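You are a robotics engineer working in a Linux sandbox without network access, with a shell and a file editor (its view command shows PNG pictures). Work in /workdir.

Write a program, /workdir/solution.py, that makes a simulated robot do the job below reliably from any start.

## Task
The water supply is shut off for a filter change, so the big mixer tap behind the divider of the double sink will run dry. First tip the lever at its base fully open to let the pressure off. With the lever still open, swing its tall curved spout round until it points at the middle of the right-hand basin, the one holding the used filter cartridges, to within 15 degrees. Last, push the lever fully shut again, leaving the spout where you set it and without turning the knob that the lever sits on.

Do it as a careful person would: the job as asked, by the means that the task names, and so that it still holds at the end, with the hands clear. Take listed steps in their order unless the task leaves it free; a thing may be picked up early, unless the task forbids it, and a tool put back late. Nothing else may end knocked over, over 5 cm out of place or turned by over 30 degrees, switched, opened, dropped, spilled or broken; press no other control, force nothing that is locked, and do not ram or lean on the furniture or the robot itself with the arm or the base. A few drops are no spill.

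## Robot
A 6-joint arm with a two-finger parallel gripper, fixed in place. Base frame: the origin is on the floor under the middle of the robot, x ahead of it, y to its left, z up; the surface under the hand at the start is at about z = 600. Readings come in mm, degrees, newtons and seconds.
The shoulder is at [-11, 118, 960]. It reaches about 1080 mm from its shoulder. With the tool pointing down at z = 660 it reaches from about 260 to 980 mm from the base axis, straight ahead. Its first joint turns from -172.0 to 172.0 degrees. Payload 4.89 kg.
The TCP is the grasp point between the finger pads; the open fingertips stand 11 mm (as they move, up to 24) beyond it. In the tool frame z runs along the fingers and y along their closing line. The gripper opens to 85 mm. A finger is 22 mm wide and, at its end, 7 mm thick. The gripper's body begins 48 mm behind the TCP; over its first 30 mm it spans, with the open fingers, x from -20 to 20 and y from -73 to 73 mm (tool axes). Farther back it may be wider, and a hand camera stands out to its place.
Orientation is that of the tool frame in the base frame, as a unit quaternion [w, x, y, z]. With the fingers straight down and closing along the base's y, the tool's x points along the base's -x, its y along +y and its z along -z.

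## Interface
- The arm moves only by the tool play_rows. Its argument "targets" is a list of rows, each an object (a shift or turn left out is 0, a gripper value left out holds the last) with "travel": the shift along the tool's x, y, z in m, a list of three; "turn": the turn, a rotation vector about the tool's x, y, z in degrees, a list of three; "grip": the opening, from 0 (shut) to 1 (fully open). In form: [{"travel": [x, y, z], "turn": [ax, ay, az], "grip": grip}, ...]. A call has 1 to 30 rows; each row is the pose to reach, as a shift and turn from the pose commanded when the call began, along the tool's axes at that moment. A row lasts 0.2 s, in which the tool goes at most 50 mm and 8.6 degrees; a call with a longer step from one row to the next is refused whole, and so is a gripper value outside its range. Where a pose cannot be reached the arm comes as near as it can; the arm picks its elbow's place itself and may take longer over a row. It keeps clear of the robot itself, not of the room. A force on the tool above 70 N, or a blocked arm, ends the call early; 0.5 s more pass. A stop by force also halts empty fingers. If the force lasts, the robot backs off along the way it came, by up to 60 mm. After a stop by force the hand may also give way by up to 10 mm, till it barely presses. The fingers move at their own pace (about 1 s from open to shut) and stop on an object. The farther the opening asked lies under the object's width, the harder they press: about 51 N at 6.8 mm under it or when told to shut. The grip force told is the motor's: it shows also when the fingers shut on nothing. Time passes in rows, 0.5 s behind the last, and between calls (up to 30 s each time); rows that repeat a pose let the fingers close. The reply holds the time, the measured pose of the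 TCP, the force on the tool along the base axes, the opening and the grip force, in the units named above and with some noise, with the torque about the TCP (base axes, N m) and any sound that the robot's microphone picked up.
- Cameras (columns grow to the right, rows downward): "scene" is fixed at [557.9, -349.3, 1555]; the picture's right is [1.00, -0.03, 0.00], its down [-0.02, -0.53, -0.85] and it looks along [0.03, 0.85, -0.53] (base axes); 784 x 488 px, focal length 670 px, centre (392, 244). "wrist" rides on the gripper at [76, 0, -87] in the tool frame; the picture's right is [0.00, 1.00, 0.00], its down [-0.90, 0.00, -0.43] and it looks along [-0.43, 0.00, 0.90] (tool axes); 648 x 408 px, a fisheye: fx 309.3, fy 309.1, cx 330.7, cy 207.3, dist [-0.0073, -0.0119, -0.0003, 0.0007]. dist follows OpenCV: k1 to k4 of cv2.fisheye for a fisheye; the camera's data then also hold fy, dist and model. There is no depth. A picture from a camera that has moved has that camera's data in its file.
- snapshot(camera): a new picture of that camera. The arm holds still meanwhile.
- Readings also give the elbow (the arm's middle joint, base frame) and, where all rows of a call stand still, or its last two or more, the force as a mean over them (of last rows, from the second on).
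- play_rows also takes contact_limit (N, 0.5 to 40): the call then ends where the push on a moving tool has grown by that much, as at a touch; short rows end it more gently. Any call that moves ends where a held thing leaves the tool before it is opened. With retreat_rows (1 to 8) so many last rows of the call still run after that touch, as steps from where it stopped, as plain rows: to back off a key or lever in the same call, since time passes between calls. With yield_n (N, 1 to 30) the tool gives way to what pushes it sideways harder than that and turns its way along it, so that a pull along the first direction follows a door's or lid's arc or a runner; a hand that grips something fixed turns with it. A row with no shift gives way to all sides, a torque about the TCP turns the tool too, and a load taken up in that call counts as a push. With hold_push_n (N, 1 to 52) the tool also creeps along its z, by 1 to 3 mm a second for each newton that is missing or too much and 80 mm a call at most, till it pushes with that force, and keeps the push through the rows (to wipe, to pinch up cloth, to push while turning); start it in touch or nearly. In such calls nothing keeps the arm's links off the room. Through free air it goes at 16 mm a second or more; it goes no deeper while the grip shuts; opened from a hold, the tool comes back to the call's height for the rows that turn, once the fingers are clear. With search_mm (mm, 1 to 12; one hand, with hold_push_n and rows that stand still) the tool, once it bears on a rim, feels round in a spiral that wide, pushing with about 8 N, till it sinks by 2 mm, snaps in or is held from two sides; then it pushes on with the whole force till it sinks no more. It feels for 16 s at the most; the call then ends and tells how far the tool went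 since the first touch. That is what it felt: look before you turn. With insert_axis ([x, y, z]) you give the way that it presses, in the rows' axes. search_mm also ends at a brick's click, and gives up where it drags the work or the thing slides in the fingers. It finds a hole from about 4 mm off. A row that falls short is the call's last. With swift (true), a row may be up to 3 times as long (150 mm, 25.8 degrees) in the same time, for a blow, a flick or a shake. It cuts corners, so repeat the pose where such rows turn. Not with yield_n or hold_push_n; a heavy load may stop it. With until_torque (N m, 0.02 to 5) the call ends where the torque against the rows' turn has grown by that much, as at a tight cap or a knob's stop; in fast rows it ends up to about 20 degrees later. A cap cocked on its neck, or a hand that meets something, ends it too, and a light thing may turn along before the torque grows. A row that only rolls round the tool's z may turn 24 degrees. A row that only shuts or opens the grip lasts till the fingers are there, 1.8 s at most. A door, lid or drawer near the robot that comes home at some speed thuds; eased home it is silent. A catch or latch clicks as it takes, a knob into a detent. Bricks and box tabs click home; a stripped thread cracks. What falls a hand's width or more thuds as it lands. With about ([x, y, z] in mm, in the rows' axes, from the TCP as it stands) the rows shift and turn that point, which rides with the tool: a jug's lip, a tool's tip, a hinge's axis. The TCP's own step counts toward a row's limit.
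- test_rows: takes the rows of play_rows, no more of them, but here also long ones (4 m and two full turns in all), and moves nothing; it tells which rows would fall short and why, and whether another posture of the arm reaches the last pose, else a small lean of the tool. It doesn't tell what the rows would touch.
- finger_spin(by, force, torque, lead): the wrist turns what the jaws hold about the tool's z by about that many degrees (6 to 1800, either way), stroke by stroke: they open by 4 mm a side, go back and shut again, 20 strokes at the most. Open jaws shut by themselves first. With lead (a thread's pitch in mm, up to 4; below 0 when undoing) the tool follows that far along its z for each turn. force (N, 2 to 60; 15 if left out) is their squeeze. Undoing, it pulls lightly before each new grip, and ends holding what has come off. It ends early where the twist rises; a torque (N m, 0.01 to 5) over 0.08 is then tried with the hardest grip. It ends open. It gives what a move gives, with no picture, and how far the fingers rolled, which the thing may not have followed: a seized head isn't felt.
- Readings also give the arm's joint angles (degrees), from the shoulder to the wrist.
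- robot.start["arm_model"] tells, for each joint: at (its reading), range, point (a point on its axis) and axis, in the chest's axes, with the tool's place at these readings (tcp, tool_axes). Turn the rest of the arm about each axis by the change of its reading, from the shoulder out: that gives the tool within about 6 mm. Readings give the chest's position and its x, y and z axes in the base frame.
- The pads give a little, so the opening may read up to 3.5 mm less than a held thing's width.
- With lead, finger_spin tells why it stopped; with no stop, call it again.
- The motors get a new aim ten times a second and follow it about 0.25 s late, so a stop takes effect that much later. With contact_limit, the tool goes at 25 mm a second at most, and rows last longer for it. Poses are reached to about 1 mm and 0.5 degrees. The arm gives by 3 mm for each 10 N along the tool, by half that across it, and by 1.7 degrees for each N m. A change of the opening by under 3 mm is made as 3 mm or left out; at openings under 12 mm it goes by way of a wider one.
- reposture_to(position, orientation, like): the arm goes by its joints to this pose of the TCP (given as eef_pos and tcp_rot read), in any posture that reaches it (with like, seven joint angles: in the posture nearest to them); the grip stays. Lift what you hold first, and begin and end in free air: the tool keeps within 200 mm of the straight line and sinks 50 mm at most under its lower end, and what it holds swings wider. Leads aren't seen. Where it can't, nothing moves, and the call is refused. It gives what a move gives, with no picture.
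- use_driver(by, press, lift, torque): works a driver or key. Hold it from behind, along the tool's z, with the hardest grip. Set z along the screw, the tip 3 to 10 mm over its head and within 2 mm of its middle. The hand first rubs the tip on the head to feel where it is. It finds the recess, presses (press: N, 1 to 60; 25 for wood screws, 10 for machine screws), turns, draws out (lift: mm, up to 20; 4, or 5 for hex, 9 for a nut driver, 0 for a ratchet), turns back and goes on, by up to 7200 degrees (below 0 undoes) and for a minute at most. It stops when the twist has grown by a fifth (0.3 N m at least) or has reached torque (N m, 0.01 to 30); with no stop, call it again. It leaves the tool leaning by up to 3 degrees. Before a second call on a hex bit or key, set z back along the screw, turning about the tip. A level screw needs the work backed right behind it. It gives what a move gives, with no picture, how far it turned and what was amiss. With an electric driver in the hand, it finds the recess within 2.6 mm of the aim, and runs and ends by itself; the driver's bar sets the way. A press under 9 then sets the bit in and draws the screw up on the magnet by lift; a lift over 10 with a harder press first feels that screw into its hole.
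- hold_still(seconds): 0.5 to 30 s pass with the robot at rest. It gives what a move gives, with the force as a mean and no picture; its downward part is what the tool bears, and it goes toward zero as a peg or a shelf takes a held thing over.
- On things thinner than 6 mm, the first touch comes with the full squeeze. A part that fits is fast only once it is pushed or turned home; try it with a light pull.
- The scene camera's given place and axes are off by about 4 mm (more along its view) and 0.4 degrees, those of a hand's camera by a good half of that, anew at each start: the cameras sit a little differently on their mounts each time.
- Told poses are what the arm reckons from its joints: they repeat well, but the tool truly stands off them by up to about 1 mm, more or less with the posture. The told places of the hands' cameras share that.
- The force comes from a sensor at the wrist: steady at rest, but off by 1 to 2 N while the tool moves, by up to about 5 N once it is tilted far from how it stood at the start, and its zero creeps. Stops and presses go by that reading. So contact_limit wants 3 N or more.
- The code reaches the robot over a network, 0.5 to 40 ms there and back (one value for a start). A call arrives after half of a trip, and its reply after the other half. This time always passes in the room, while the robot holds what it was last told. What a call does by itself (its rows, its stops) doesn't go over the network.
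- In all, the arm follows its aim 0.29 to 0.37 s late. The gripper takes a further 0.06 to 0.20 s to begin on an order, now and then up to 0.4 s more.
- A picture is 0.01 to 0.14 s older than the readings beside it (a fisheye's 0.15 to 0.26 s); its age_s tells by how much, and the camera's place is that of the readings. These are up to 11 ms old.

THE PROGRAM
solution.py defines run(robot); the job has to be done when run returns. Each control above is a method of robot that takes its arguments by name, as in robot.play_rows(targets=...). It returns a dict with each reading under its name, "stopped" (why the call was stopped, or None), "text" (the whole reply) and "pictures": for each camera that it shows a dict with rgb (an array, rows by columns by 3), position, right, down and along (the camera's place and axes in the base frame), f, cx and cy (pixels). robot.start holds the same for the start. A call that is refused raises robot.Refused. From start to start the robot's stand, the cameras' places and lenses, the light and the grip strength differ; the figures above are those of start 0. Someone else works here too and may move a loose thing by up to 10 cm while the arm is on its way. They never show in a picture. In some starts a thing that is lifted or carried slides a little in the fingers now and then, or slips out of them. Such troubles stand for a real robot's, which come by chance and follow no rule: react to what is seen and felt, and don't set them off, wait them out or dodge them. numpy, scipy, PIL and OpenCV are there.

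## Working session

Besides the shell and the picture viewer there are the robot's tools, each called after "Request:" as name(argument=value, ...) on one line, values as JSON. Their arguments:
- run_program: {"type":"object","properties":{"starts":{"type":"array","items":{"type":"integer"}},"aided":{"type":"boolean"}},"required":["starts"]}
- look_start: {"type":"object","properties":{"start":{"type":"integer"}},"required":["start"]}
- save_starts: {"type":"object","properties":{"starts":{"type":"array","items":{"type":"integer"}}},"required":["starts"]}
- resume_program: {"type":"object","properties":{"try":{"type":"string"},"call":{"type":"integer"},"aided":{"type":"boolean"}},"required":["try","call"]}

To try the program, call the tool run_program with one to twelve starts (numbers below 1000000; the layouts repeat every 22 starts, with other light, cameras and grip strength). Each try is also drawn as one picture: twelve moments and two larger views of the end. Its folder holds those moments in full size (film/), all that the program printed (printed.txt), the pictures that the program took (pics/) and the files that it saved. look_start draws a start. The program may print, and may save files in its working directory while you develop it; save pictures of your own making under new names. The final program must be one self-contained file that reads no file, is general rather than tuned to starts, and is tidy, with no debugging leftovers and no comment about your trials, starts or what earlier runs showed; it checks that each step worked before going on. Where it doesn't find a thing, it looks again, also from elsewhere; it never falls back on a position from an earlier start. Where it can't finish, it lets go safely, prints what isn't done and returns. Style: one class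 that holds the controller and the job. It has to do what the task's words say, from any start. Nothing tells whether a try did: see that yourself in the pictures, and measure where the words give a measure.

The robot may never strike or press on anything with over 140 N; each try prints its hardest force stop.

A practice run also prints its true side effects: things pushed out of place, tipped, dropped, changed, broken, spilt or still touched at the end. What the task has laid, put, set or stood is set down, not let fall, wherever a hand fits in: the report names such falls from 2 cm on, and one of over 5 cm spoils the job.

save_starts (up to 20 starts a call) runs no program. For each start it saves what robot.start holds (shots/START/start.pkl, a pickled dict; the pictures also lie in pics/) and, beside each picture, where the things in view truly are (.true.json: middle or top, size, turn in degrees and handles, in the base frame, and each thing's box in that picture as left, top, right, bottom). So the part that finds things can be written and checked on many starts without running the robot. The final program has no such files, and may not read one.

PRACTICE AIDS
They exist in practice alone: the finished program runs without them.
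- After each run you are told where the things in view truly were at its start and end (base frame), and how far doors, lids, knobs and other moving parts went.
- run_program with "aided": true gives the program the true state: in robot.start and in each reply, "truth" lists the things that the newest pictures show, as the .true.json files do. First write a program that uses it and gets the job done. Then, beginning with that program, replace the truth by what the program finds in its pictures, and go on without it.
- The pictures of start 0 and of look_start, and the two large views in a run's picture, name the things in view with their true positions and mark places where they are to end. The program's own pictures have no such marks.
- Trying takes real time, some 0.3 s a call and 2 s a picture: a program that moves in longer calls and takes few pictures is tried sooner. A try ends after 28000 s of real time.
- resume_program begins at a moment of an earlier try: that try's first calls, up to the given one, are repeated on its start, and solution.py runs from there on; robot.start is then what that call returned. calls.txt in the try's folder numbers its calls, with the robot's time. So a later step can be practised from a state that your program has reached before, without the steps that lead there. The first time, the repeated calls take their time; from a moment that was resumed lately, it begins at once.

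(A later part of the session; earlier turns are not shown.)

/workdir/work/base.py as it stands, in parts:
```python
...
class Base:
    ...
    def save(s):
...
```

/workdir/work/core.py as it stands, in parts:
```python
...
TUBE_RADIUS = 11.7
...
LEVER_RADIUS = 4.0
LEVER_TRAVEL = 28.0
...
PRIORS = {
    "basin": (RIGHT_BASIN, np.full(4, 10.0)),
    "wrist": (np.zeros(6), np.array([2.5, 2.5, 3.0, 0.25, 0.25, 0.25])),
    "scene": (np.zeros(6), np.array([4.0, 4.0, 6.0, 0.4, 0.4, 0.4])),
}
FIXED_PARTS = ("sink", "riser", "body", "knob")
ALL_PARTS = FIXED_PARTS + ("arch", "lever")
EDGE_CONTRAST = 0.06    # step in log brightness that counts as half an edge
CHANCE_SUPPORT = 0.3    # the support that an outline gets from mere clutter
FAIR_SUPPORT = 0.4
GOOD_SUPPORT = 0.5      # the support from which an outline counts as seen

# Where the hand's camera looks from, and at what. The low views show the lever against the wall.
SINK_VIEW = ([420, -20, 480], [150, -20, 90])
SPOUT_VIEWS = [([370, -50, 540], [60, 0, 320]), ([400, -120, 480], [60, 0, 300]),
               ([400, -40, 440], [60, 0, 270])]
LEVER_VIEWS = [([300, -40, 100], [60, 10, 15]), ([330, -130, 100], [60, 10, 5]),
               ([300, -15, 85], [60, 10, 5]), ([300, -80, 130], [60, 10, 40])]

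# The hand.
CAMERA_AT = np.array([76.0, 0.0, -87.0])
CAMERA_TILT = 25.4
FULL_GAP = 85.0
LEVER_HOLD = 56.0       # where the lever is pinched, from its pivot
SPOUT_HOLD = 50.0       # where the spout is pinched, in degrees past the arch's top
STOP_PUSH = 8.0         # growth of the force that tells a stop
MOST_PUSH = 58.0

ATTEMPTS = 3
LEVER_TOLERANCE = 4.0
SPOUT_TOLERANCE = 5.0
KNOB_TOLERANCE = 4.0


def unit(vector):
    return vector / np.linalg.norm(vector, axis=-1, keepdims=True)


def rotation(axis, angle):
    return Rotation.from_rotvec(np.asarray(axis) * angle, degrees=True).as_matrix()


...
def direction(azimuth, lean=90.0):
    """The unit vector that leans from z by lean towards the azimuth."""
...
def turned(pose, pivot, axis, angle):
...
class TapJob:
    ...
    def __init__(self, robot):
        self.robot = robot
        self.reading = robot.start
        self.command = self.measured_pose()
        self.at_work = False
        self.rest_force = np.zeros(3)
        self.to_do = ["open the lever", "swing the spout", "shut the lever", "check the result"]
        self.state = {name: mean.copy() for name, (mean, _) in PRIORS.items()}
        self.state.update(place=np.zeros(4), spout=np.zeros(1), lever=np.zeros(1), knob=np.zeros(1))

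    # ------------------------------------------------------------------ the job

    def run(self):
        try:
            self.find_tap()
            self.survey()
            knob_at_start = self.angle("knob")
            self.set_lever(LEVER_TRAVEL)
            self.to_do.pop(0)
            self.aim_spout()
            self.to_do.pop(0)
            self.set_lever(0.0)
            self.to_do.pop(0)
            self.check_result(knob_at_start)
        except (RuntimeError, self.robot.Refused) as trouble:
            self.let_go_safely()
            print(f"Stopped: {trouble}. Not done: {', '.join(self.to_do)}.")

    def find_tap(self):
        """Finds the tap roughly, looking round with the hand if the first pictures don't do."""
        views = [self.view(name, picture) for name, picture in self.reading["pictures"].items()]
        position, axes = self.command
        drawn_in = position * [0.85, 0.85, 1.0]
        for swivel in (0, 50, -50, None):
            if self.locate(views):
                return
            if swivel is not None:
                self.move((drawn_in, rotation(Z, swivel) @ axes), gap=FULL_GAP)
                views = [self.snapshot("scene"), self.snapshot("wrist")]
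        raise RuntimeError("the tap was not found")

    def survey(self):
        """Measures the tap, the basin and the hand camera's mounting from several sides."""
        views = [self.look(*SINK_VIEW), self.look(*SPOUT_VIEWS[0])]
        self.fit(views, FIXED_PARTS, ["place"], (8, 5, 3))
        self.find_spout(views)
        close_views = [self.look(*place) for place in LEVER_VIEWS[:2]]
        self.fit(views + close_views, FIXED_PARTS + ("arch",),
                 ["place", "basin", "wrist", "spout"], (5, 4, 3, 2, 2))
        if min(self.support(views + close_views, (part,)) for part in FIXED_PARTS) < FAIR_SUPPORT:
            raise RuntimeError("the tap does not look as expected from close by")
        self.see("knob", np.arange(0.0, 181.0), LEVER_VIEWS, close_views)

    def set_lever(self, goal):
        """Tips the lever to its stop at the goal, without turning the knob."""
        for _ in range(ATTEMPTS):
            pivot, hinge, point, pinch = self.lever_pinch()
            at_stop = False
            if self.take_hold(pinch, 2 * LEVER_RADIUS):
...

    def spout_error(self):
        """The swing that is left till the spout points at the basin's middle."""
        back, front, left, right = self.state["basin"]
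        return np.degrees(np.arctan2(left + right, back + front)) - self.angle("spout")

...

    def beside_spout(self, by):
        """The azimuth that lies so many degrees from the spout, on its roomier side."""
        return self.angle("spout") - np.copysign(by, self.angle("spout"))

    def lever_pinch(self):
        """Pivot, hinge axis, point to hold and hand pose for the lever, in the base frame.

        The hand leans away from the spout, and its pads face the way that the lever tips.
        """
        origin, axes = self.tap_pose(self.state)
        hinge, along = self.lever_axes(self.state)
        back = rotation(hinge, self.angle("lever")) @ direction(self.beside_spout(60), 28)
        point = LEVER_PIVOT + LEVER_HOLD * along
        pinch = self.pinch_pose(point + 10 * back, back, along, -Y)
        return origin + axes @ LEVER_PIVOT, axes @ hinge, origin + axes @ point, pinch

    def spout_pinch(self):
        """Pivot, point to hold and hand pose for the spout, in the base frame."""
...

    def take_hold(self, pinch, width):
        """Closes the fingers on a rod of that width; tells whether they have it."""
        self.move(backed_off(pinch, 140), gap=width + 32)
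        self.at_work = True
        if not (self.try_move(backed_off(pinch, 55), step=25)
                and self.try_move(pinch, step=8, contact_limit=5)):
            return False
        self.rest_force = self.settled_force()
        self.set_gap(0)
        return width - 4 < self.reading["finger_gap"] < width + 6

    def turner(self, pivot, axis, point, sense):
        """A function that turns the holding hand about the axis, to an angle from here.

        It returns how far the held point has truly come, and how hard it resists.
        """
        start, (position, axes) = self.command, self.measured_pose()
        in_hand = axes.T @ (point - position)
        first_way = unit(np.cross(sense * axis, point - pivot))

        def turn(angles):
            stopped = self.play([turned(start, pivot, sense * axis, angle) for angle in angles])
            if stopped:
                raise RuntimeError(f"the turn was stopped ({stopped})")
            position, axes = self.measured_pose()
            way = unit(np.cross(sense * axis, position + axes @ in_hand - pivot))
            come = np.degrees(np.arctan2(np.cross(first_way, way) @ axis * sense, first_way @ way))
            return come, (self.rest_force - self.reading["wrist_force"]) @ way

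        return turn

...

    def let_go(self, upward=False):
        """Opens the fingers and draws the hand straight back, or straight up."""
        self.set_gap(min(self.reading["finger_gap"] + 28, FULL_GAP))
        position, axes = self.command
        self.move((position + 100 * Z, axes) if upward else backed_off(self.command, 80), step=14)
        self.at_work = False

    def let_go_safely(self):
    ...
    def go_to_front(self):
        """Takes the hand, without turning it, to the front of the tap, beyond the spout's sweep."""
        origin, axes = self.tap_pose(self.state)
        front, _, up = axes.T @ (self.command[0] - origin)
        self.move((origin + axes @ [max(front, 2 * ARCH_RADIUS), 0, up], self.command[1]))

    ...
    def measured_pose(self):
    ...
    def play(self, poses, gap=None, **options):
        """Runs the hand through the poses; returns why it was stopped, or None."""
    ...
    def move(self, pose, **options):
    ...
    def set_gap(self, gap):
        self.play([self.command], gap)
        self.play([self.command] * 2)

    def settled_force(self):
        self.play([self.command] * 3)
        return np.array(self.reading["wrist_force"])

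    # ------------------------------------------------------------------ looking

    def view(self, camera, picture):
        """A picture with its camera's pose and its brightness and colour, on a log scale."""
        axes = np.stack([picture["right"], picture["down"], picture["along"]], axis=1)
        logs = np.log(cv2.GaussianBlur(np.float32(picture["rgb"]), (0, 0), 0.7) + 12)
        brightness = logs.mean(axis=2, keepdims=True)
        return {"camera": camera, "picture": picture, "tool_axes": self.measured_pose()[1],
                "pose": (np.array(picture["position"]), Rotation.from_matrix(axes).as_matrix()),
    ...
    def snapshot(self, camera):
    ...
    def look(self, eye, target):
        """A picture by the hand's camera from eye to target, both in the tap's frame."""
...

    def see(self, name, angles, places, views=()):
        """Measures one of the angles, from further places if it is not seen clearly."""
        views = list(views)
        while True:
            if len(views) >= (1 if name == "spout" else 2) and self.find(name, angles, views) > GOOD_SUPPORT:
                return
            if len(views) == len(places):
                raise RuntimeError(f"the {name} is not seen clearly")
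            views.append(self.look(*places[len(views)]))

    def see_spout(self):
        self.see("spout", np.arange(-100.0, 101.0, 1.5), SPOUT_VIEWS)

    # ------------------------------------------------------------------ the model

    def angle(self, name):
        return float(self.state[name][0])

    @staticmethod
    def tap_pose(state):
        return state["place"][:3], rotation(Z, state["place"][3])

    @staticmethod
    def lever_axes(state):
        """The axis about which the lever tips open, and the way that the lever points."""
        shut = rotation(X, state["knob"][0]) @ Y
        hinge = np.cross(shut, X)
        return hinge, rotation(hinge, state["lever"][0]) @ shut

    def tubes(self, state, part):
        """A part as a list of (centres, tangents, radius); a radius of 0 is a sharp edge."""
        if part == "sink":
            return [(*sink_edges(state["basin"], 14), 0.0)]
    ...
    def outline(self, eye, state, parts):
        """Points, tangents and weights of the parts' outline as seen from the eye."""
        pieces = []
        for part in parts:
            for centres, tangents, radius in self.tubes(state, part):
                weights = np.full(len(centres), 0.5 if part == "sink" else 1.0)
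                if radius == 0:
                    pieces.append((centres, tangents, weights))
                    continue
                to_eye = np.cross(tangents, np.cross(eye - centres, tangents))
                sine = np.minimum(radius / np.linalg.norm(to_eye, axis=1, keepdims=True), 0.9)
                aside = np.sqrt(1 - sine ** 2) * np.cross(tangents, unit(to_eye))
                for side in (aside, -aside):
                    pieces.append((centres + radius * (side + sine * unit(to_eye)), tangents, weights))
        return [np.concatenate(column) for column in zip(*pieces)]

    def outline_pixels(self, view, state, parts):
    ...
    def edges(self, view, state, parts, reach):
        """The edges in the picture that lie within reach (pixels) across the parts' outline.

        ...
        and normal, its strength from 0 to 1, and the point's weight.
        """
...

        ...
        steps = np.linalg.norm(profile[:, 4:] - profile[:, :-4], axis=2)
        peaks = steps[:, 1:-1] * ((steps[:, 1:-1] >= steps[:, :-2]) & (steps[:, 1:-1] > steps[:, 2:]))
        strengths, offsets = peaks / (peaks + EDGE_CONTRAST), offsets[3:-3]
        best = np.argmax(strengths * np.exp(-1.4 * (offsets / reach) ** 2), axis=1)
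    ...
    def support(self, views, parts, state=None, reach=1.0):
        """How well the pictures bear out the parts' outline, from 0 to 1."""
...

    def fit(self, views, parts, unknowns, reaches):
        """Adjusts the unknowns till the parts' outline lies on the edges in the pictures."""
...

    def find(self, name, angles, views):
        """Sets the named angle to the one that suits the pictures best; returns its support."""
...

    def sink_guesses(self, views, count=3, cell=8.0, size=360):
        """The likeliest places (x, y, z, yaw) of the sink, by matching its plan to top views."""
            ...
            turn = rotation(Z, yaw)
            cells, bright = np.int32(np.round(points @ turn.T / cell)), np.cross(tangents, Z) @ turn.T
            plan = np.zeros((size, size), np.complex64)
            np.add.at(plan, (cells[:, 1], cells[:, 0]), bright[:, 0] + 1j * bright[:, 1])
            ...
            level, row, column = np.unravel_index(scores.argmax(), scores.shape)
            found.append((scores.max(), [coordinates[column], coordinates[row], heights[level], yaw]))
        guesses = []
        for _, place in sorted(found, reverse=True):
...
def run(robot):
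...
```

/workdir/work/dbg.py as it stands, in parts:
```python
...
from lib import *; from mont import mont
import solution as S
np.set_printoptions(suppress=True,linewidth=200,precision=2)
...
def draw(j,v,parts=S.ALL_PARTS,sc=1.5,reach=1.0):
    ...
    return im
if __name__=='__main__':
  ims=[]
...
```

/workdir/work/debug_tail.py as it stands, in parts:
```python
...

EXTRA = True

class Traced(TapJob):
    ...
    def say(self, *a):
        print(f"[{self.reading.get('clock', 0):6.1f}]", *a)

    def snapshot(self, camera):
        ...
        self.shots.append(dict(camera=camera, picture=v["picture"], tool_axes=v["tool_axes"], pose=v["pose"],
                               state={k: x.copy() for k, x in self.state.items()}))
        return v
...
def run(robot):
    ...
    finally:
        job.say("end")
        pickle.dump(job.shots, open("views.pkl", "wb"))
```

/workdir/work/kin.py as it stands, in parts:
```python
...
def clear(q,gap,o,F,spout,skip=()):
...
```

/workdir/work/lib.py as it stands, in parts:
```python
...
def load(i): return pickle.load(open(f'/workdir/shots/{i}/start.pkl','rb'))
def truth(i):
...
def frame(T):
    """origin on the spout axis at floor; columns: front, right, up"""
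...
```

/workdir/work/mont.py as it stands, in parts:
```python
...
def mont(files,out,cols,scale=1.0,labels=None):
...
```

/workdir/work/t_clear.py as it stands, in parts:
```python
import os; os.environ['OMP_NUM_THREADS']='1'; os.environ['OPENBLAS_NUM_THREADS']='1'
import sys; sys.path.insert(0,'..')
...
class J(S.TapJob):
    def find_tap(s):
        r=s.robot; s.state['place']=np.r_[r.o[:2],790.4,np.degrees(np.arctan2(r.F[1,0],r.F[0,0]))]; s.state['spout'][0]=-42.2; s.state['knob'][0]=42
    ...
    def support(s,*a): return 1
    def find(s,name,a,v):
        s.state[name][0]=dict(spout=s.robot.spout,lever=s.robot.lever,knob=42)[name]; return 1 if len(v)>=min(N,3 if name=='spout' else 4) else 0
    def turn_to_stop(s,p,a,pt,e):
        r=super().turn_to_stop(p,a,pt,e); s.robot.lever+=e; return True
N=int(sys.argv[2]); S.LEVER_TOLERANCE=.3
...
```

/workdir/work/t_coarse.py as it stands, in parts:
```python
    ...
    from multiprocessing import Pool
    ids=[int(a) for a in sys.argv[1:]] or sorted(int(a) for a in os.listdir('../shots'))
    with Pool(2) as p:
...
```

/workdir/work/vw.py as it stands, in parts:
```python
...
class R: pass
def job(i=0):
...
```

```bash
cd /workdir; head -12 runs/009_start15/printed.txt | cut -c1-300; cd work; python3 - <<'EOF'
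s=open('core.py').read()
def rep(a,b):
    global s
    assert s.count(a)==1,(s.count(a),a)
    s=s.replace(a,b)
def block(a,b,new):
    global s
    i=s.index(a); j=s.index(b,i); s=s[:i]+new+s[j:]

block('FIXED_PARTS = (','def unit(','''FIXED_PARTS = ("sink", "riser", "body", "knob")
EDGE_CONTRAST = 0.06    # step in log brightness that counts as half an edge
CHANCE_SUPPORT = 0.3    # the support that an outline gets from mere clutter
GOOD_SUPPORT = 0.5      # the support from which an outline counts as seen

# Where the hand's camera looks from, and at what. Low views show the lever against the wall.
SINK_VIEW = ([420, -20, 480], [150, -20, 90])
SPOUT_VIEWS = [([370, -50, 540], [60, 0, 320]), ([400, -120, 480], [60, 0, 300]),
               ([400, -50, 440], [60, 0, 270])]
LEVER_VIEWS = [([300, -40, 100], [60, 10, 15]), ([330, -130, 100], [60, 10, 5]),
               ([300, -15, 85], [60, 10, 5]), ([300, -80, 130], [60, 10, 40])]

# For each angle of the tap: the part that shows it, the values to try, and the views.
SIGHTS = {
    "spout": ("arch", np.arange(-100.0, 101.0, 1.5), SPOUT_VIEWS),
    "lever": ("lever", np.arange(-3.0, LEVER_TRAVEL + 4), LEVER_VIEWS),
    "knob": ("lever", np.arange(0.0, 181.0), LEVER_VIEWS),
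}

# The hand.
CAMERA_AT = np.array([76.0, 0.0, -87.0])
CAMERA_TILT = 25.4
FULL_GAP = 85.0
LEVER_HOLD = 56.0       # where the lever is pinched, from its pivot
SPOUT_HOLD = 50.0       # where the spout is pinched, in degrees past the arch's top
STOP_PUSH = 8.0         # growth of the force that tells a stop
MOST_PUSH = 58.0        # the force at which a turn is given up
MOST_LAG = 25.0         # the hand's lag behind its aim at which a turn is given up

ATTEMPTS = 3
LEVER_TOLERANCE = 4.0
SPOUT_TOLERANCE = 5.0
KNOB_TOLERANCE = 4.0


''')

block('    def run(self):','    def spout_error(','''    def run(self):
        try:
            self.find_tap()
            knob_at_start = self.angle("knob")
            self.set_lever(LEVER_TRAVEL)
            self.to_do.pop(0)
            self.aim_spout()
            self.to_do.pop(0)
            self.set_lever(0.0)
            self.to_do.pop(0)
            self.check_result(knob_at_start)
        except (RuntimeError, self.robot.Refused) as trouble:
            self.let_go_safely()
            print(f"Stopped: {trouble}. Not done: {', '.join(self.to_do)}.")

    def find_tap(self):
        """Finds and measures the tap, looking round if the first pictures don't show it."""
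        views = [self.view(name, picture) for name, picture in self.reading["pictures"].items()]
        position, axes = self.command
        drawn_in = position * [0.85, 0.85, 1.0]
        swivels = [0, 50, -50]
        while not (self.locate(views) and self.survey()):
            if not swivels:
                raise RuntimeError("the tap was not found")
            self.move((drawn_in, rotation(Z, swivels.pop(0)) @ axes), gap=FULL_GAP)
            self.settle()
            views = [self.snapshot("scene"), self.snapshot("wrist")]

    def survey(self):
        """Measures tap, basin and camera mounting from near by; tells whether the tap is there."""
        parts, unknowns = FIXED_PARTS + ("arch",), ["place", "basin", "wrist", "spout"]
        high_views = [self.look(*SINK_VIEW), self.look(*SPOUT_VIEWS[0])]
        self.fit(high_views, FIXED_PARTS, ["place"], (8, 5, 3))
        self.find("spout", high_views)
        self.fit(high_views, parts, unknowns, (4, 3, 2))
        if self.tap_support(high_views) < GOOD_SUPPORT:
            return False
        low_views = [self.look(*place) for place in LEVER_VIEWS[:2]]
        self.fit(high_views + low_views, parts, unknowns, (5, 4, 3, 2, 2))
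        self.see("knob", low_views)
        return True

    def set_lever(self, goal):
        """Tips the lever to its stop at the goal, without turning the knob."""
        for _ in range(ATTEMPTS):
            pivot, hinge, point, pinch = self.lever_pinch()
            at_stop = self.take_hold(pinch, 2 * LEVER_RADIUS) and self.turn_to_stop(
                pivot, hinge if goal > 0 else -hinge, point, abs(goal - self.angle("lever")))
            self.let_go()
            self.go_to_front()
            if self.lever_is_at(goal) and at_stop:
                return
        raise RuntimeError("the lever did not come to its stop")

    def lever_is_at(self, goal):
        """Looks whether the lever stands at that one of its two stops."""
        self.see("lever")
        seen = np.clip(self.angle("lever"), 0.0, LEVER_TRAVEL)
        is_there = abs(seen - goal) < LEVER_TOLERANCE
        self.state["lever"][0] = goal if is_there else seen
        return is_there

    def aim_spout(self):
        """Swings the spout till it points at the middle of the right-hand basin."""
        self.see("spout")
        for _ in range(ATTEMPTS):
            pivot, point, pinch = self.spout_pinch()
            swing = self.spout_error()
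            if self.take_hold(pinch, 2 * TUBE_RADIUS):
                self.turn_by(pivot, Z if swing > 0 else -Z, point, abs(swing))
            self.let_go(upward=True)
            self.see("spout")
            if abs(self.spout_error()) < SPOUT_TOLERANCE:
                break
        else:
            raise RuntimeError("the spout does not point at the basin")
        if not self.lever_is_at(LEVER_TRAVEL):
            raise RuntimeError("the lever did not stay open")

    def check_result(self, knob_at_start):
        """Looks whether knob and spout have stayed put; this leaves the hand high and clear."""
        self.see("knob")
        self.see("spout")
        knob_turn, spout_error = abs(self.angle("knob") - knob_at_start), abs(self.spout_error())
        if spout_error > 2 * SPOUT_TOLERANCE:
            raise RuntimeError("the spout did not stay where it was set")
        if knob_turn > KNOB_TOLERANCE:
            raise RuntimeError(f"the knob has turned by {knob_turn:.0f} degrees")
        print(f"Done: the lever was opened and shut again, the spout is {spout_error:.1f} degrees "
              f"off the basin's middle, and the knob has turned by {knob_turn:.1f}.")

''')
block('    def beside_spout(','    def lever_pinch(','')
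rep('''        back = rotation(hinge, self.angle("lever")) @ direction(self.beside_spout(60), 28)
''','''        beside_spout = self.angle("spout") - np.copysign(60, self.angle("spout"))
        back = rotation(hinge, self.angle("lever")) @ direction(beside_spout, 28)
''')
rep("self.rest_force = self.settled_force()","self.settle()\n        self.rest_force = np.array(self.reading[\"wrist_force\"])")
block('    def turner(','    def let_go(self','''    def turner(self, pivot, axis, point):
        """A function that turns the holding hand about the axis, through angles from here.

        It returns how far the held point has truly come, and how hard it resists:
        infinitely hard if the arm was stopped or could not follow.
        """
        start, (position, axes) = self.command, self.measured_pose()
        in_hand = axes.T @ (point - position)
        first_way = unit(np.cross(axis, point - pivot))

        def turn(angles):
            stopped = self.play([turned(start, pivot, axis, angle) for angle in angles])
            position, axes = self.measured_pose()
            way = unit(np.cross(axis, position + axes @ in_hand - pivot))
            come = np.degrees(np.arctan2(np.cross(first_way, way) @ axis, first_way @ way))
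            if stopped or np.linalg.norm(position - self.command[0]) > MOST_LAG:
                return come, np.inf
            return come, (self.rest_force - self.reading["wrist_force"]) @ way

        return turn

    def turn_to_stop(self, pivot, axis, point, expected):
        """Turns the held part on to its stop; tells whether that is felt where it is expected."""
        turn = self.turner(pivot, axis, point)
        asked, come, push, sliding_push = 0.0, 0.0, 0.0, 0.0
        while push < MOST_PUSH:
            near_stop = come > expected - LEVER_TOLERANCE
            if come > expected + 2 * LEVER_TOLERANCE:
                return False
            if not near_stop:
                sliding_push = max(sliding_push, push)
            elif push > sliding_push + STOP_PUSH:
                break
            steps = asked + np.array([1.0] if near_stop or push > MOST_PUSH / 2 else [1.5, 3.0])
            asked = steps[-1]
            come, push = turn(steps)
        if np.isinf(push):
            return False
        turn(np.linspace(asked, min(asked, come + 2.5), 5)[1:])
        return come > expected - LEVER_TOLERANCE

    def turn_by(self, pivot, axis, point, wanted):
        """Turns the held part by the wanted angle, unless it resists too much."""
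        turn = self.turner(pivot, axis, point)
        asked, come, push = 0.0, 0.0, 0.0
        while come < wanted - 0.5 and push < MOST_PUSH:
            stride = min(wanted - come, 15.0 if come > 1 and push < MOST_PUSH / 3 else 2.0)
            steps = np.linspace(asked, asked + stride, 6)[1:]
            asked = steps[-1]
            come, push = turn(steps)
        if not np.isinf(push):
            turn([come])

''')
rep('''        """Takes the hand, without turning it, to the front of the tap, beyond the spout's sweep."""''',
    '''        """Takes the hand, without turning it, out of the spout's sweep in front of the tap."""''')
block('    def settled_force(','    # ------------------------------------------------------------------ looking','''    def settle(self):
        self.play([self.command] * 3)

''')
rep("self.settled_force()","self.settle()")
block('    def see(self','    # ------------------------------------------------------------------ the model','''    def see(self, name, views=()):
        """Measures an angle of the tap from two places, and from more if it is not clear."""
        places = SIGHTS[name][2]
        views = list(views) or [self.look(*place) for place in places[:2]]
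        while self.find(name, views) < GOOD_SUPPORT:
            if len(views) == len(places):
                raise RuntimeError(f"the {name} is not seen clearly")
            views.append(self.look(*places[len(views)]))

''')
block('    def find(self','    def sink_guesses(','''    def find(self, name, views):
        """Sets an angle of the tap to what suits the pictures best; returns its support."""
        part, angles, _ = SIGHTS[name]
        guesses = [{**self.state, name: np.array([angle])} for angle in angles]
        self.state = max(guesses, key=lambda guess: self.support(views, (part,), guess, 1.5))
        self.fit(views, (part,), [name], (2, 1.5))
        return self.support(views, (part,))

    def tap_support(self, views):
        return (self.support(views, ("sink",)) + self.support(views, ("riser", "arch"))) / 2

    def locate(self, views):
        """Sets the tap's place from pictures taken anywhere; tells whether it is seen there."""
        unknowns, results = ["place", "scene", "wrist"], []
        for place in self.sink_guesses(views):
            self.state = self.first_state(place)
            self.fit(views, ("sink",), unknowns, (14, 12, 10, 8, 6, 4))
            self.find("spout", views)
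            self.fit(views, FIXED_PARTS + ("arch",), unknowns + ["spout"], (6, 4, 3, 2))
            results.append((self.tap_support(views), self.state))
        support, self.state = max(results, key=lambda result: result[0])
        return support > GOOD_SUPPORT

''')
rep('''        self.state = {name: mean.copy() for name, (mean, _) in PRIORS.items()}
        self.state.update(place=np.zeros(4), spout=np.zeros(1), lever=np.zeros(1), knob=np.zeros(1))
''','''        self.state = None
''')
rep('''    def angle(self, name):''','''    @staticmethod
    def first_state(place):
        """All that is fitted to the pictures, for a tap at the place (x, y, z, yaw)."""
        return {"place": place, **{name: np.zeros(1) for name in SIGHTS},
                **{name: mean.copy() for name, (mean, _) in PRIORS.items()}}

    def angle(self, name):''')
rep('''                for side in (aside, -aside):
                    pieces.append((centres + radius * (side + sine * unit(to_eye)), tangents, weights))
''','''                for side in (aside, -aside):
                    points = centres + radius * (side + sine * unit(to_eye))
                    pieces.append((points, tangents, weights))
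''')
rep('''        peaks = steps[:, 1:-1] * ((steps[:, 1:-1] >= steps[:, :-2]) & (steps[:, 1:-1] > steps[:, 2:]))
''','''        inner = steps[:, 1:-1]
        peaks = inner * ((inner >= steps[:, :-2]) & (inner > steps[:, 2:]))
''')
rep('''            cells, bright = np.int32(np.round(points @ turn.T / cell)), np.cross(tangents, Z) @ turn.T
''','''            cells = np.int32(np.round(points @ turn.T / cell))
            bright = np.cross(tangents, Z) @ turn.T
''')
rep('''            found.append((scores.max(), [coordinates[column], coordinates[row], heights[level], yaw]))
''','''            place = [coordinates[column], coordinates[row], heights[level], yaw]
            found.append((scores.max(), place))
''')
open('core.py','w').write(s)

t=open('debug_tail.py').read()
a=t.index("    def survey("); b=t.index("    def take_hold")
t=t[:a]+'''    def survey(self):
        ok = super().survey()
        self.say("survey", ok, {k: v for k, v in self.state.items() if k != "scene"})
        return ok

    def tap_support(self, views):
        s = super().tap_support(views)
        if s > .45: self.say("tap support", round(s, 2))
        return s

    def find(self, name, views):
        s = super().find(name, views)
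        if self.shots:
            self.say(name, self.state[name], round(s, 2), len(views))
        return s

'''+t[b:]
t=t.replace("state={k: x.copy() for k, x in self.state.items()}","state={k: x.copy() for k, x in (self.state or {}).items()}")
t=t.replace('''        job.say("end")
''','''        job.say("end")
        open("log.txt", "w").write("\\n".join(LOG))
''').replace('''        print(f"[{self.reading.get('clock', 0):6.1f}]", *a)''','''        LOG.append(f"[{self.reading.get('clock', 0):6.1f}] " + " ".join(map(str, a)))''').replace("EXTRA = True","LOG = []")
open('debug_tail.py','w').write(t)
t=open('t_clear.py').read()
t=t.replace("def find(s,name,a,v)","def find(s,name,v)")
a=t.index("    def find_tap(s):"); b=t.index("    def fit(s")
t=t[:a]+'''    def locate(s,v):
        r=s.robot; s.state=s.first_state(np.r_[r.o[:2],790.4,np.degrees(np.arctan2(r.F[1,0],r.F[0,0]))]); return True
'''+t[b:]
t=t.replace("s.robot.lever+=e","s.robot.lever=28-s.robot.lever")
open('t_clear.py','w').write(t)
EOF
awk 'length>100' core.py; python3 -m pyflakes core.py; python3 t_clear.py 2 1 >c2.txt & python3 t_clear.py 1 1 > c0.txt; wait; grep -v turn_by c2.txt;  grep -E 'mast:[1-5]?[0-9]( |$)' c0.txt; cat core.py debug_tail.py > ../solution.py
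```

```text
[   0.0] locate False [0. 0. 0. 0.] [0.]
[   6.6] spout [-53.23] 0.37 2
[   6.6] spout [56.14] 0.35 2
[   6.6] spout [-24.65] 0.25 2
[   6.6] locate False [0. 0. 0. 0.] [0.]
[  14.5] spout [-44.11] 0.64 2
[  14.5] spout [13.81] 0.35 2
[  14.5] spout [33.34] 0.26 2
[  14.5] locate True [730.9  368.28 784.02 224.87] [-42.14]
[  25.0] spout [-42.59] 0.5 2
[  32.2] knob [42.83] 0.78 2
[  32.2] survey {'basin': array([ 38.15, 373.98, -12.13, 311.81]), 'wrist': array([-1.31, -0.36, -7.67, -0.1 ,  0.15, -0.17]), 'place': array([731.28, 366.76, 789.02, 225.17]), 'spout': array([-42.27]), 'lever': array([0.]), 'knob': array([42.83])}
['look', 'survey', 'find_tap'] [331. -20. 407.] [-98.   3.  81.  89.  83. -53.] 0 fore/mast:62 w1/mast:119 cam/cupb:166 finger/spout:190
['look', 'survey', 'find_tap'] [262. -33. 502.] [-97.   1.  77. 101.  70. -39.] 0 fore/mast:62 w1/mast:161 finger/spout:174 link/cupb:189
['look', 'survey', 'find_tap'] [187. -16.  94.] [-95.  31. 117. 187.  64. -29.] 0 link/spout:59 fore/mast:66 finger/spout:67 finger/counter:69
['look', 'survey', 'find_tap'] [227. -77.  97.] [-88.  27. 129. 202.  78. -11.] 0 cam/counter:69 finger/counter:70 fore/mast:81 link/counter:90
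['take_hold', 'set_lever', 'run'] [127.  60. 226.] [-95.  31.  75. 118.  64.  16.] 0 link/spout:67 fore/mast:75 grip/spout:81 finger/counter:82
['take_hold', 'set_lever', 'run'] [ 89.  48. 151.] [-92.  38.  76. 127.  65.  19.] 0 finger/spout:56 link/spout:58 finger/body:61 fore/mast:82
['take_hold', 'set_lever', 'run'] [ 64.  40. 102.] [-90.  43.  75. 132.  65.  21.] 0 finger/body:21 finger/spout:30 link/spout:32 link/body:36
['let_go', 'set_lever', 'run'] [154.  25. 149.] [-97.  30. 107. 176.  59.  45.] 0 finger/body:37 finger/counter:62 finger/spout:65 link/body:67
['go_to_front', 'set_lever', 'run'] [205.   0. 149.] [-99.  24. 117. 178.  57.  42.] 0 fore/mast:57 cam/spout:90 finger/counter:107 finger/body:110
['look', 'see', 'lever_is_at'] [187. -16.  94.] [-95.  31. 117. 187.  64. -29.] 0 fore/mast:59 finger/counter:69 cam/counter:70 link/spout:89
['look', 'see', 'lever_is_at'] [227. -77.  97.] [-88.  27. 129. 202.  78. -11.] 0 cam/counter:69 finger/counter:70 fore/mast:81 link/counter:90
['look', 'see', 'aim_spout'] [262. -33. 502.] [-97.   1.  77. 101.  70. -39.] 0 link/spout:56 finger/spout:56 fore/mast:65 cam/spout:84
['look', 'see', 'aim_spout'] [293. -82. 459.] [-96. -12. 100. 123.  71. -26.] 0 fore/mast:67 w1/mast:98 finger/spout:162 link/cupb:174
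['take_hold', 'aim_spout', 'run'] [ 214. -194.  427.] [-67.  -5. 108. 151. 105.  13.] 0 cam/cupb:74 fore/mast:89 grip/cupb:90 link/cupb:93
['take_hold', 'aim_spout', 'run'] [ 165. -150.  372.] [-70.   5. 106. 160. 103.  11.] 0 finger/spout:36 link/spout:71 cam/cupb:74 w3/cupb:85
['take_hold', 'aim_spout', 'run'] [ 134. -122.  337.] [-71.  12. 104. 164. 102.  10.] 0 finger/spout:14 link/spout:29 grip/spout:33 cam/spout:65
['let_go', 'aim_spout', 'run'] [146. 107. 437.] [-105.   37.   39.   69.   40.  -99.] 0 finger/spout:13 link/spout:32 grip/spout:41 fore/mast:47
['look', 'see', 'aim_spout'] [262. -33. 502.] [-97.   1.  77. 101.  70. -39.] 0 fore/mast:40 finger/spout:67 link/spout:100 grip/spout:119
['look', 'see', 'aim_spout'] [293. -82. 459.] [-96. -12. 100. 123.  71. -26.] 0 fore/mast:67 w1/mast:98 link/cupb:174 finger/cupb:194
['look', 'see', 'lever_is_at'] [187. -16.  94.] [-95.  31. 117. 187.  64. -29.] 0 finger/counter:69 fore/mast:69 cam/counter:70 link/counter:89
['look', 'see', 'lever_is_at'] [227. -77.  97.] [-88.  27. 129. 202.  78. -11.] 0 cam/counter:69 finger/counter:70 fore/mast:81 link/counter:90
['take_hold', 'set_lever', 'run'] [174. -23. 196.] [-87.  20. 113. 178.  84.  58.] 0 finger/counter:76 cam/counter:79 fore/mast:94 link/counter:94
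['take_hold', 'set_lever', 'run'] [124.   9. 135.] [-86.  33. 105. 182.  84.  59.] 0 finger/body:65 cam/spout:73 finger/spout:79 link/spout:87
['take_hold', 'set_lever', 'run'] [92. 30. 96.] [-85.  40.  98. 183.  85.  59.] 0 finger/body:28 link/body:50 finger/spout:53 finger/counter:54
['let_go', 'set_lever', 'run'] [ 95.  23. 174.] [-86.  32.  86. 144.  82.  33.] 0 finger/body:23 link/spout:27 finger/spout:32 link/body:36
['go_to_front', 'set_lever', 'run'] [205.   0. 174.] [-91.  19. 106. 150.  80.  28.] 0 cam/spout:40 grip/spout:68 w3/spout:73 link/spout:79
['look', 'see', 'lever_is_at'] [187. -16.  94.] [-95.  31. 117. 187.  64. -29.] 0 finger/counter:69 cam/counter:70 fore/mast:77 cam/spout:79
['look', 'see', 'lever_is_at'] [227. -77.  97.] [-88.  27. 129. 202.  78. -11.] 0 cam/counter:69 finger/counter:70 fore/mast:81 link/counter:90
['look', 'see', 'check_result'] [187. -16.  94.] [-95.  31. 117. 187.  64. -29.] 0 finger/counter:69 cam/counter:69 fore/mast:77 link/counter:89
['look', 'see', 'check_result'] [227. -77.  97.] [-88.  27. 129. 202.  78. -11.] 0 cam/counter:69 finger/counter:70 fore/mast:81 link/counter:90
['look', 'see', 'check_result'] [262. -33. 502.] [-97.   1.  77. 101.  70. -39.] 0 fore/mast:65 finger/counter:109 cam/counter:110 link/counter:129
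['look', 'see', 'check_result'] [293. -82. 459.] [-96. -12. 100. 123.  71. -26.] 0 fore/mast:67 w1/mast:98 link/cupb:174 finger/cupb:194
Done: the lever was opened and shut again, the spout is 0.0 degrees off the basin's middle, and the knob has turned by 0.0.
['take_hold', 'aim_spout', 'run'] [ 214. -194.  427.] [ 40. -11. 112. 144. 118.  26.] 0 fore/mast:45 cam/cupb:74 grip/cupb:90 link/cupb:93
python3.13: No module named pyflakes
```

```bash
cd /workdir/work; cat > t_c2.py <<'EOF'
import os; os.environ['OMP_NUM_THREADS']='1'; os.environ['OPENBLAS_NUM_THREADS']='1'
from vw import *
cv2.setNumThreads(1)
def guesses(i):
    j=job(i); V=[j.view(n,p) for n,p in j.reading['pictures'].items()]
    f=f'g/{i}.npy'
    if not os.path.exists(f): np.save(f,np.array(j.sink_guesses(V)))
    return j,V,np.load(f)
U=["place","scene","wrist"]; AP=S.FIXED_PARTS+("arch",)
def A(j,V):
    j.fit(V,("sink",),U,(14,12,10,8,6,4)); j.find("spout",V); j.fit(V,AP,U+["spout"],(6,4,3,2))
def B(j,V):
    j.fit(V,("sink",),U,(14,12,10,8,6,4)); j.fit(V,S.FIXED_PARTS,U,(8,6,4)); j.find("spout",V); j.fit(V,AP,U+["spout"],(6,4,3,2))
def C(j,V):
    j.fit(V,("sink",),U,(14,12,10,8,6,4))
    for r in ((10,8,6,4),(4,3,2)):
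        j.find("spout",V); j.fit(V,AP,U+["spout"],r)
def one(i):
    j,V,G=guesses(i); o,F=frame(truth(i)); tr=np.r_[o[:2],790.4,np.degrees(np.arctan2(F[1,0],F[0,0]))%360]; out=[]
    for f in (A,B,C):
        j.state=j.first_state(G[0].copy()); f(j,V)
        out.append([j.support(V,("sink",)),j.support(V,("riser","arch")),np.linalg.norm((j.state['place']-tr)[:3]),j.state['spout'][0]])
    return out
if __name__=='__main__':
    from multiprocessing import Pool
    os.makedirs('g',exist_ok=True)
    ids=sorted(int(a) for a in os.listdir('../shots'))
    with Pool(2) as p: R=np.array(p.map(one,ids))
    for k,n in enumerate('ABC'):
        m=R[:,k,:2].mean(1); w=np.argsort(m)[:5]
        print(n,m.mean().round(3),R[:,k,2].mean().round(1),R[:,k,2].max().round(1),[(ids[a],R[a,k].round(2).tolist()) for a in w])
EOF
time python3 t_c2.py
```

```text
A 0.637 3.8 9.3 [(15, [0.58, 0.41, 9.26, -42.77]), (31, [0.61, 0.53, 3.57, -41.85]), (53, [0.59, 0.57, 2.26, -42.55]), (3, [0.59, 0.57, 4.84, -42.41]), (23, [0.58, 0.59, 3.28, -43.1])]
B 0.638 3.9 9.4 [(15, [0.57, 0.42, 9.36, -42.82]), (31, [0.61, 0.51, 3.7, -43.14]), (3, [0.6, 0.56, 4.65, -42.31]), (23, [0.59, 0.58, 3.33, -43.12]), (53, [0.59, 0.58, 2.27, -42.56])]
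C 0.638 3.8 8.6 [(15, [0.6, 0.4, 8.58, -42.48]), (53, [0.58, 0.54, 2.8, -42.93]), (26, [0.6, 0.53, 3.74, -43.37]), (31, [0.6, 0.54, 3.69, -43.05]), (3, [0.59, 0.57, 4.77, -42.22])]
real	2m52.280s
user	5m4.924s
sys	0m2.337s
```

```bash
cd /workdir/work; python3 - <<'EOF'
from t_c2 import *
from dbg import draw
j,V,G=guesses(15); j.state=j.first_state(G[0].copy()); A(j,V); print(j.state)
ims=[draw(j,v,AP,1.2) for v in V]
_,W=views('009_start15'); W=W[:2]; G=j.sink_guesses(W); print(G)
j.state=j.first_state(G[0].copy()); A(j,W); print(j.state)
ims+=[draw(j,v,AP,1.2) for v in W]
mont(ims,'v.png',2)
EOF
```

```text
Traceback (most recent call last):
  File "<stdin>", line 2, in <module>
  File "/workdir/work/dbg.py", line 6, in <module>
    def draw(j,v,parts=S.ALL_PARTS,sc=1.5,reach=1.0):
                       ^^^^^^^^^^^
AttributeError: module 'solution' has no attribute 'ALL_PARTS'
```

View /workdir/work/v.png

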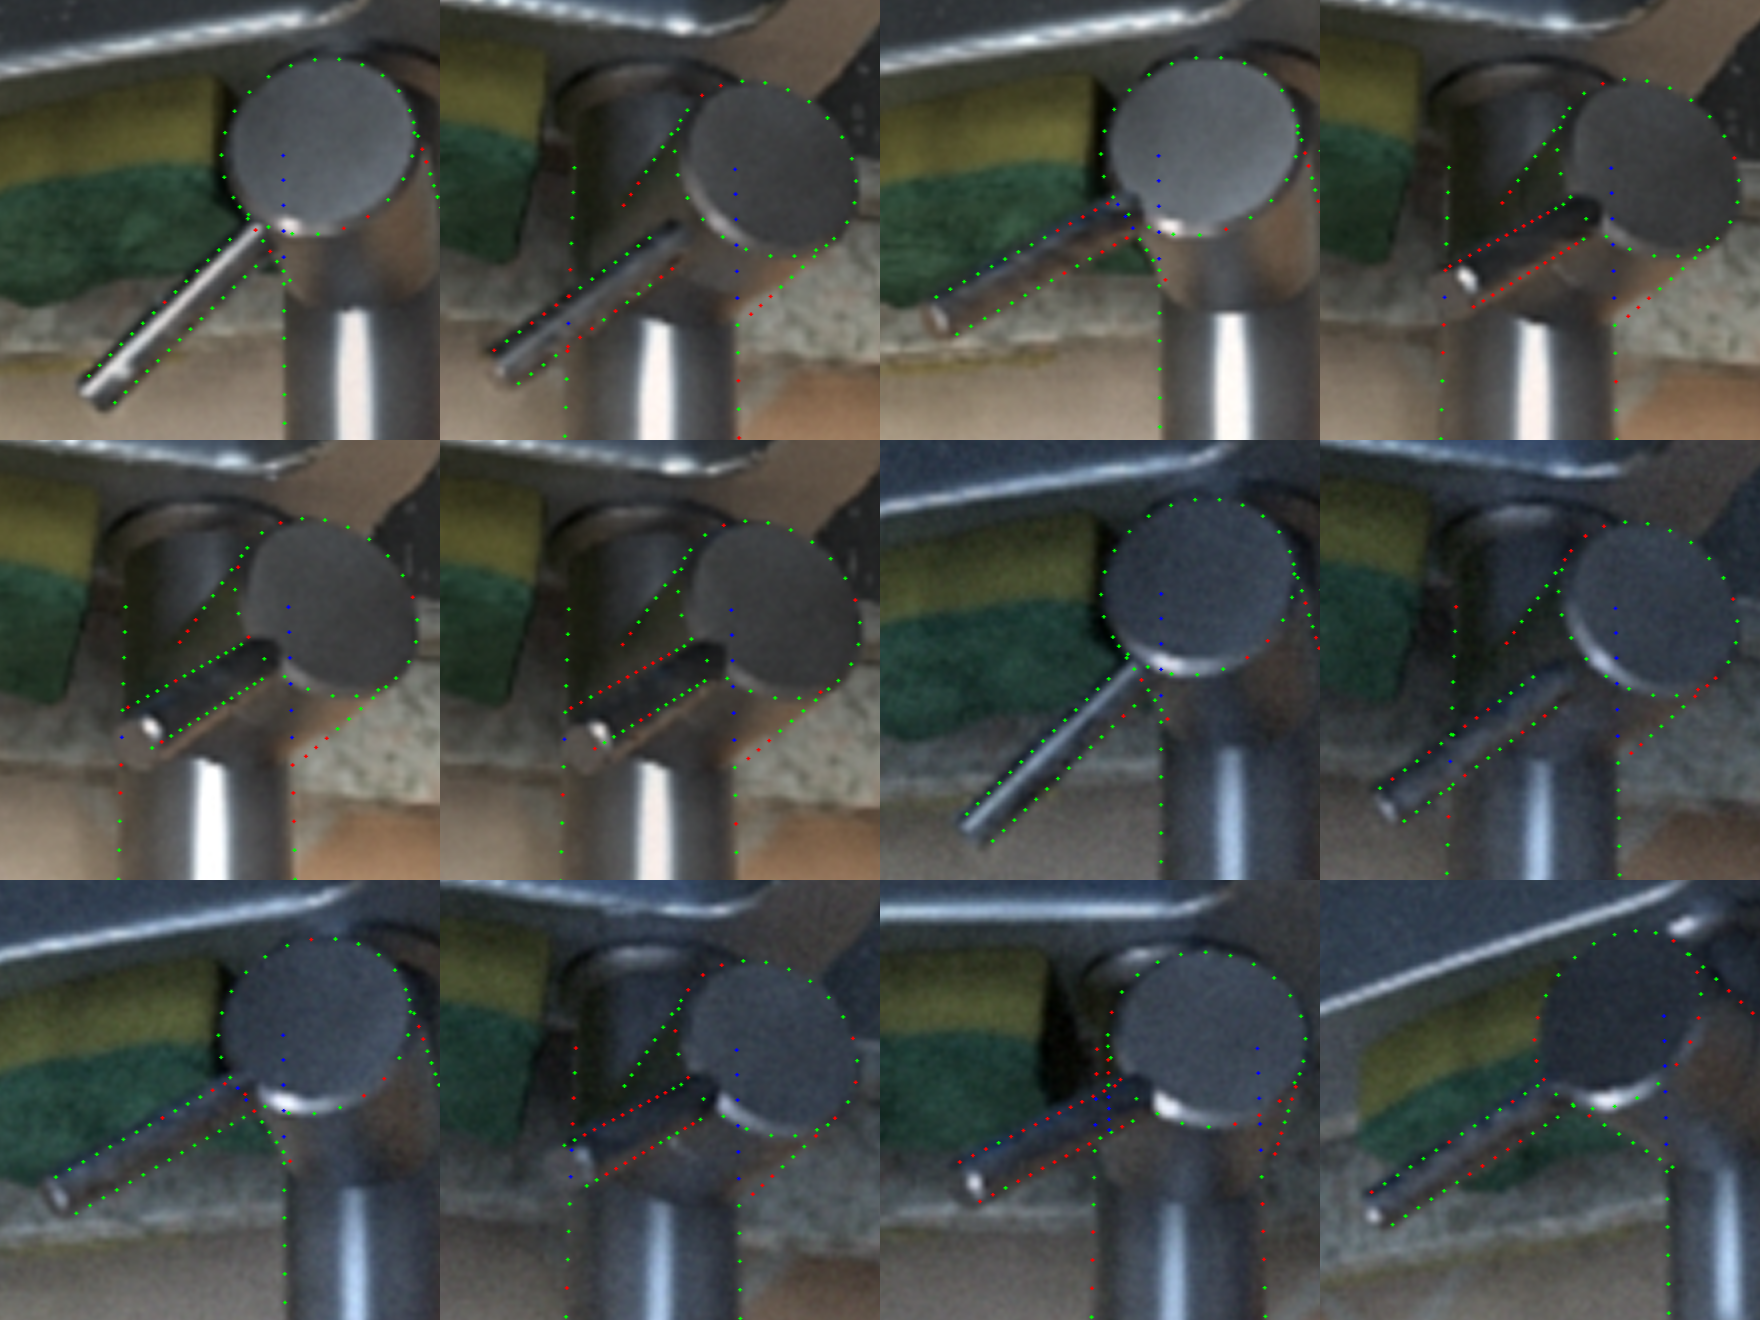

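```bash
cd /workdir/work; sed -i 's/import solution as S/import core as S/; s/parts=S.ALL_PARTS/parts=S.FIXED_PARTS+("arch","lever")/' dbg.py; python3 - <<'EOF'
from t_c2 import *
from dbg import draw
j,V,G=guesses(15); j.state=j.first_state(G[0].copy()); A(j,V); print(j.state)
ims=[draw(j,v,AP,1.2) for v in V]
_,W=views('009_start15'); W=W[:2]; G=j.sink_guesses(W); print(G)
j.state=j.first_state(G[0].copy()); A(j,W); print(j.state)
ims+=[draw(j,v,AP,1.2) for v in W]
mont(ims,'v.png',2)
EOF
```

```text
{'place': array([736.21, 363.46, 783.61, 224.95]), 'spout': array([-42.77]), 'lever': array([0.]), 'knob': array([0.]), 'basin': array([ 38.4, 373.1, -12.1, 311.5]), 'wrist': array([-1.62,  1.14, -1.08, -0.07, -0.02, -0.03]), 'scene': array([ 0.03,  0.13, 12.11,  0.36, -0.04,  0.28])}
[array([736., 368., 770., 226.]), array([600., 416., 650., 134.]), array([472., 696., 790., 314.])]
{'place': array([735.74, 362.44, 782.87, 224.97]), 'spout': array([-53.38]), 'lever': array([0.]), 'knob': array([0.]), 'basin': array([ 38.4, 373.1, -12.1, 311.5]), 'wrist': array([-1.37,  1.46, -0.94, -0.09, -0.03, -0.05]), 'scene': array([-1.04,  0.36, 11.88,  0.32, -0.04,  0.27])}
```

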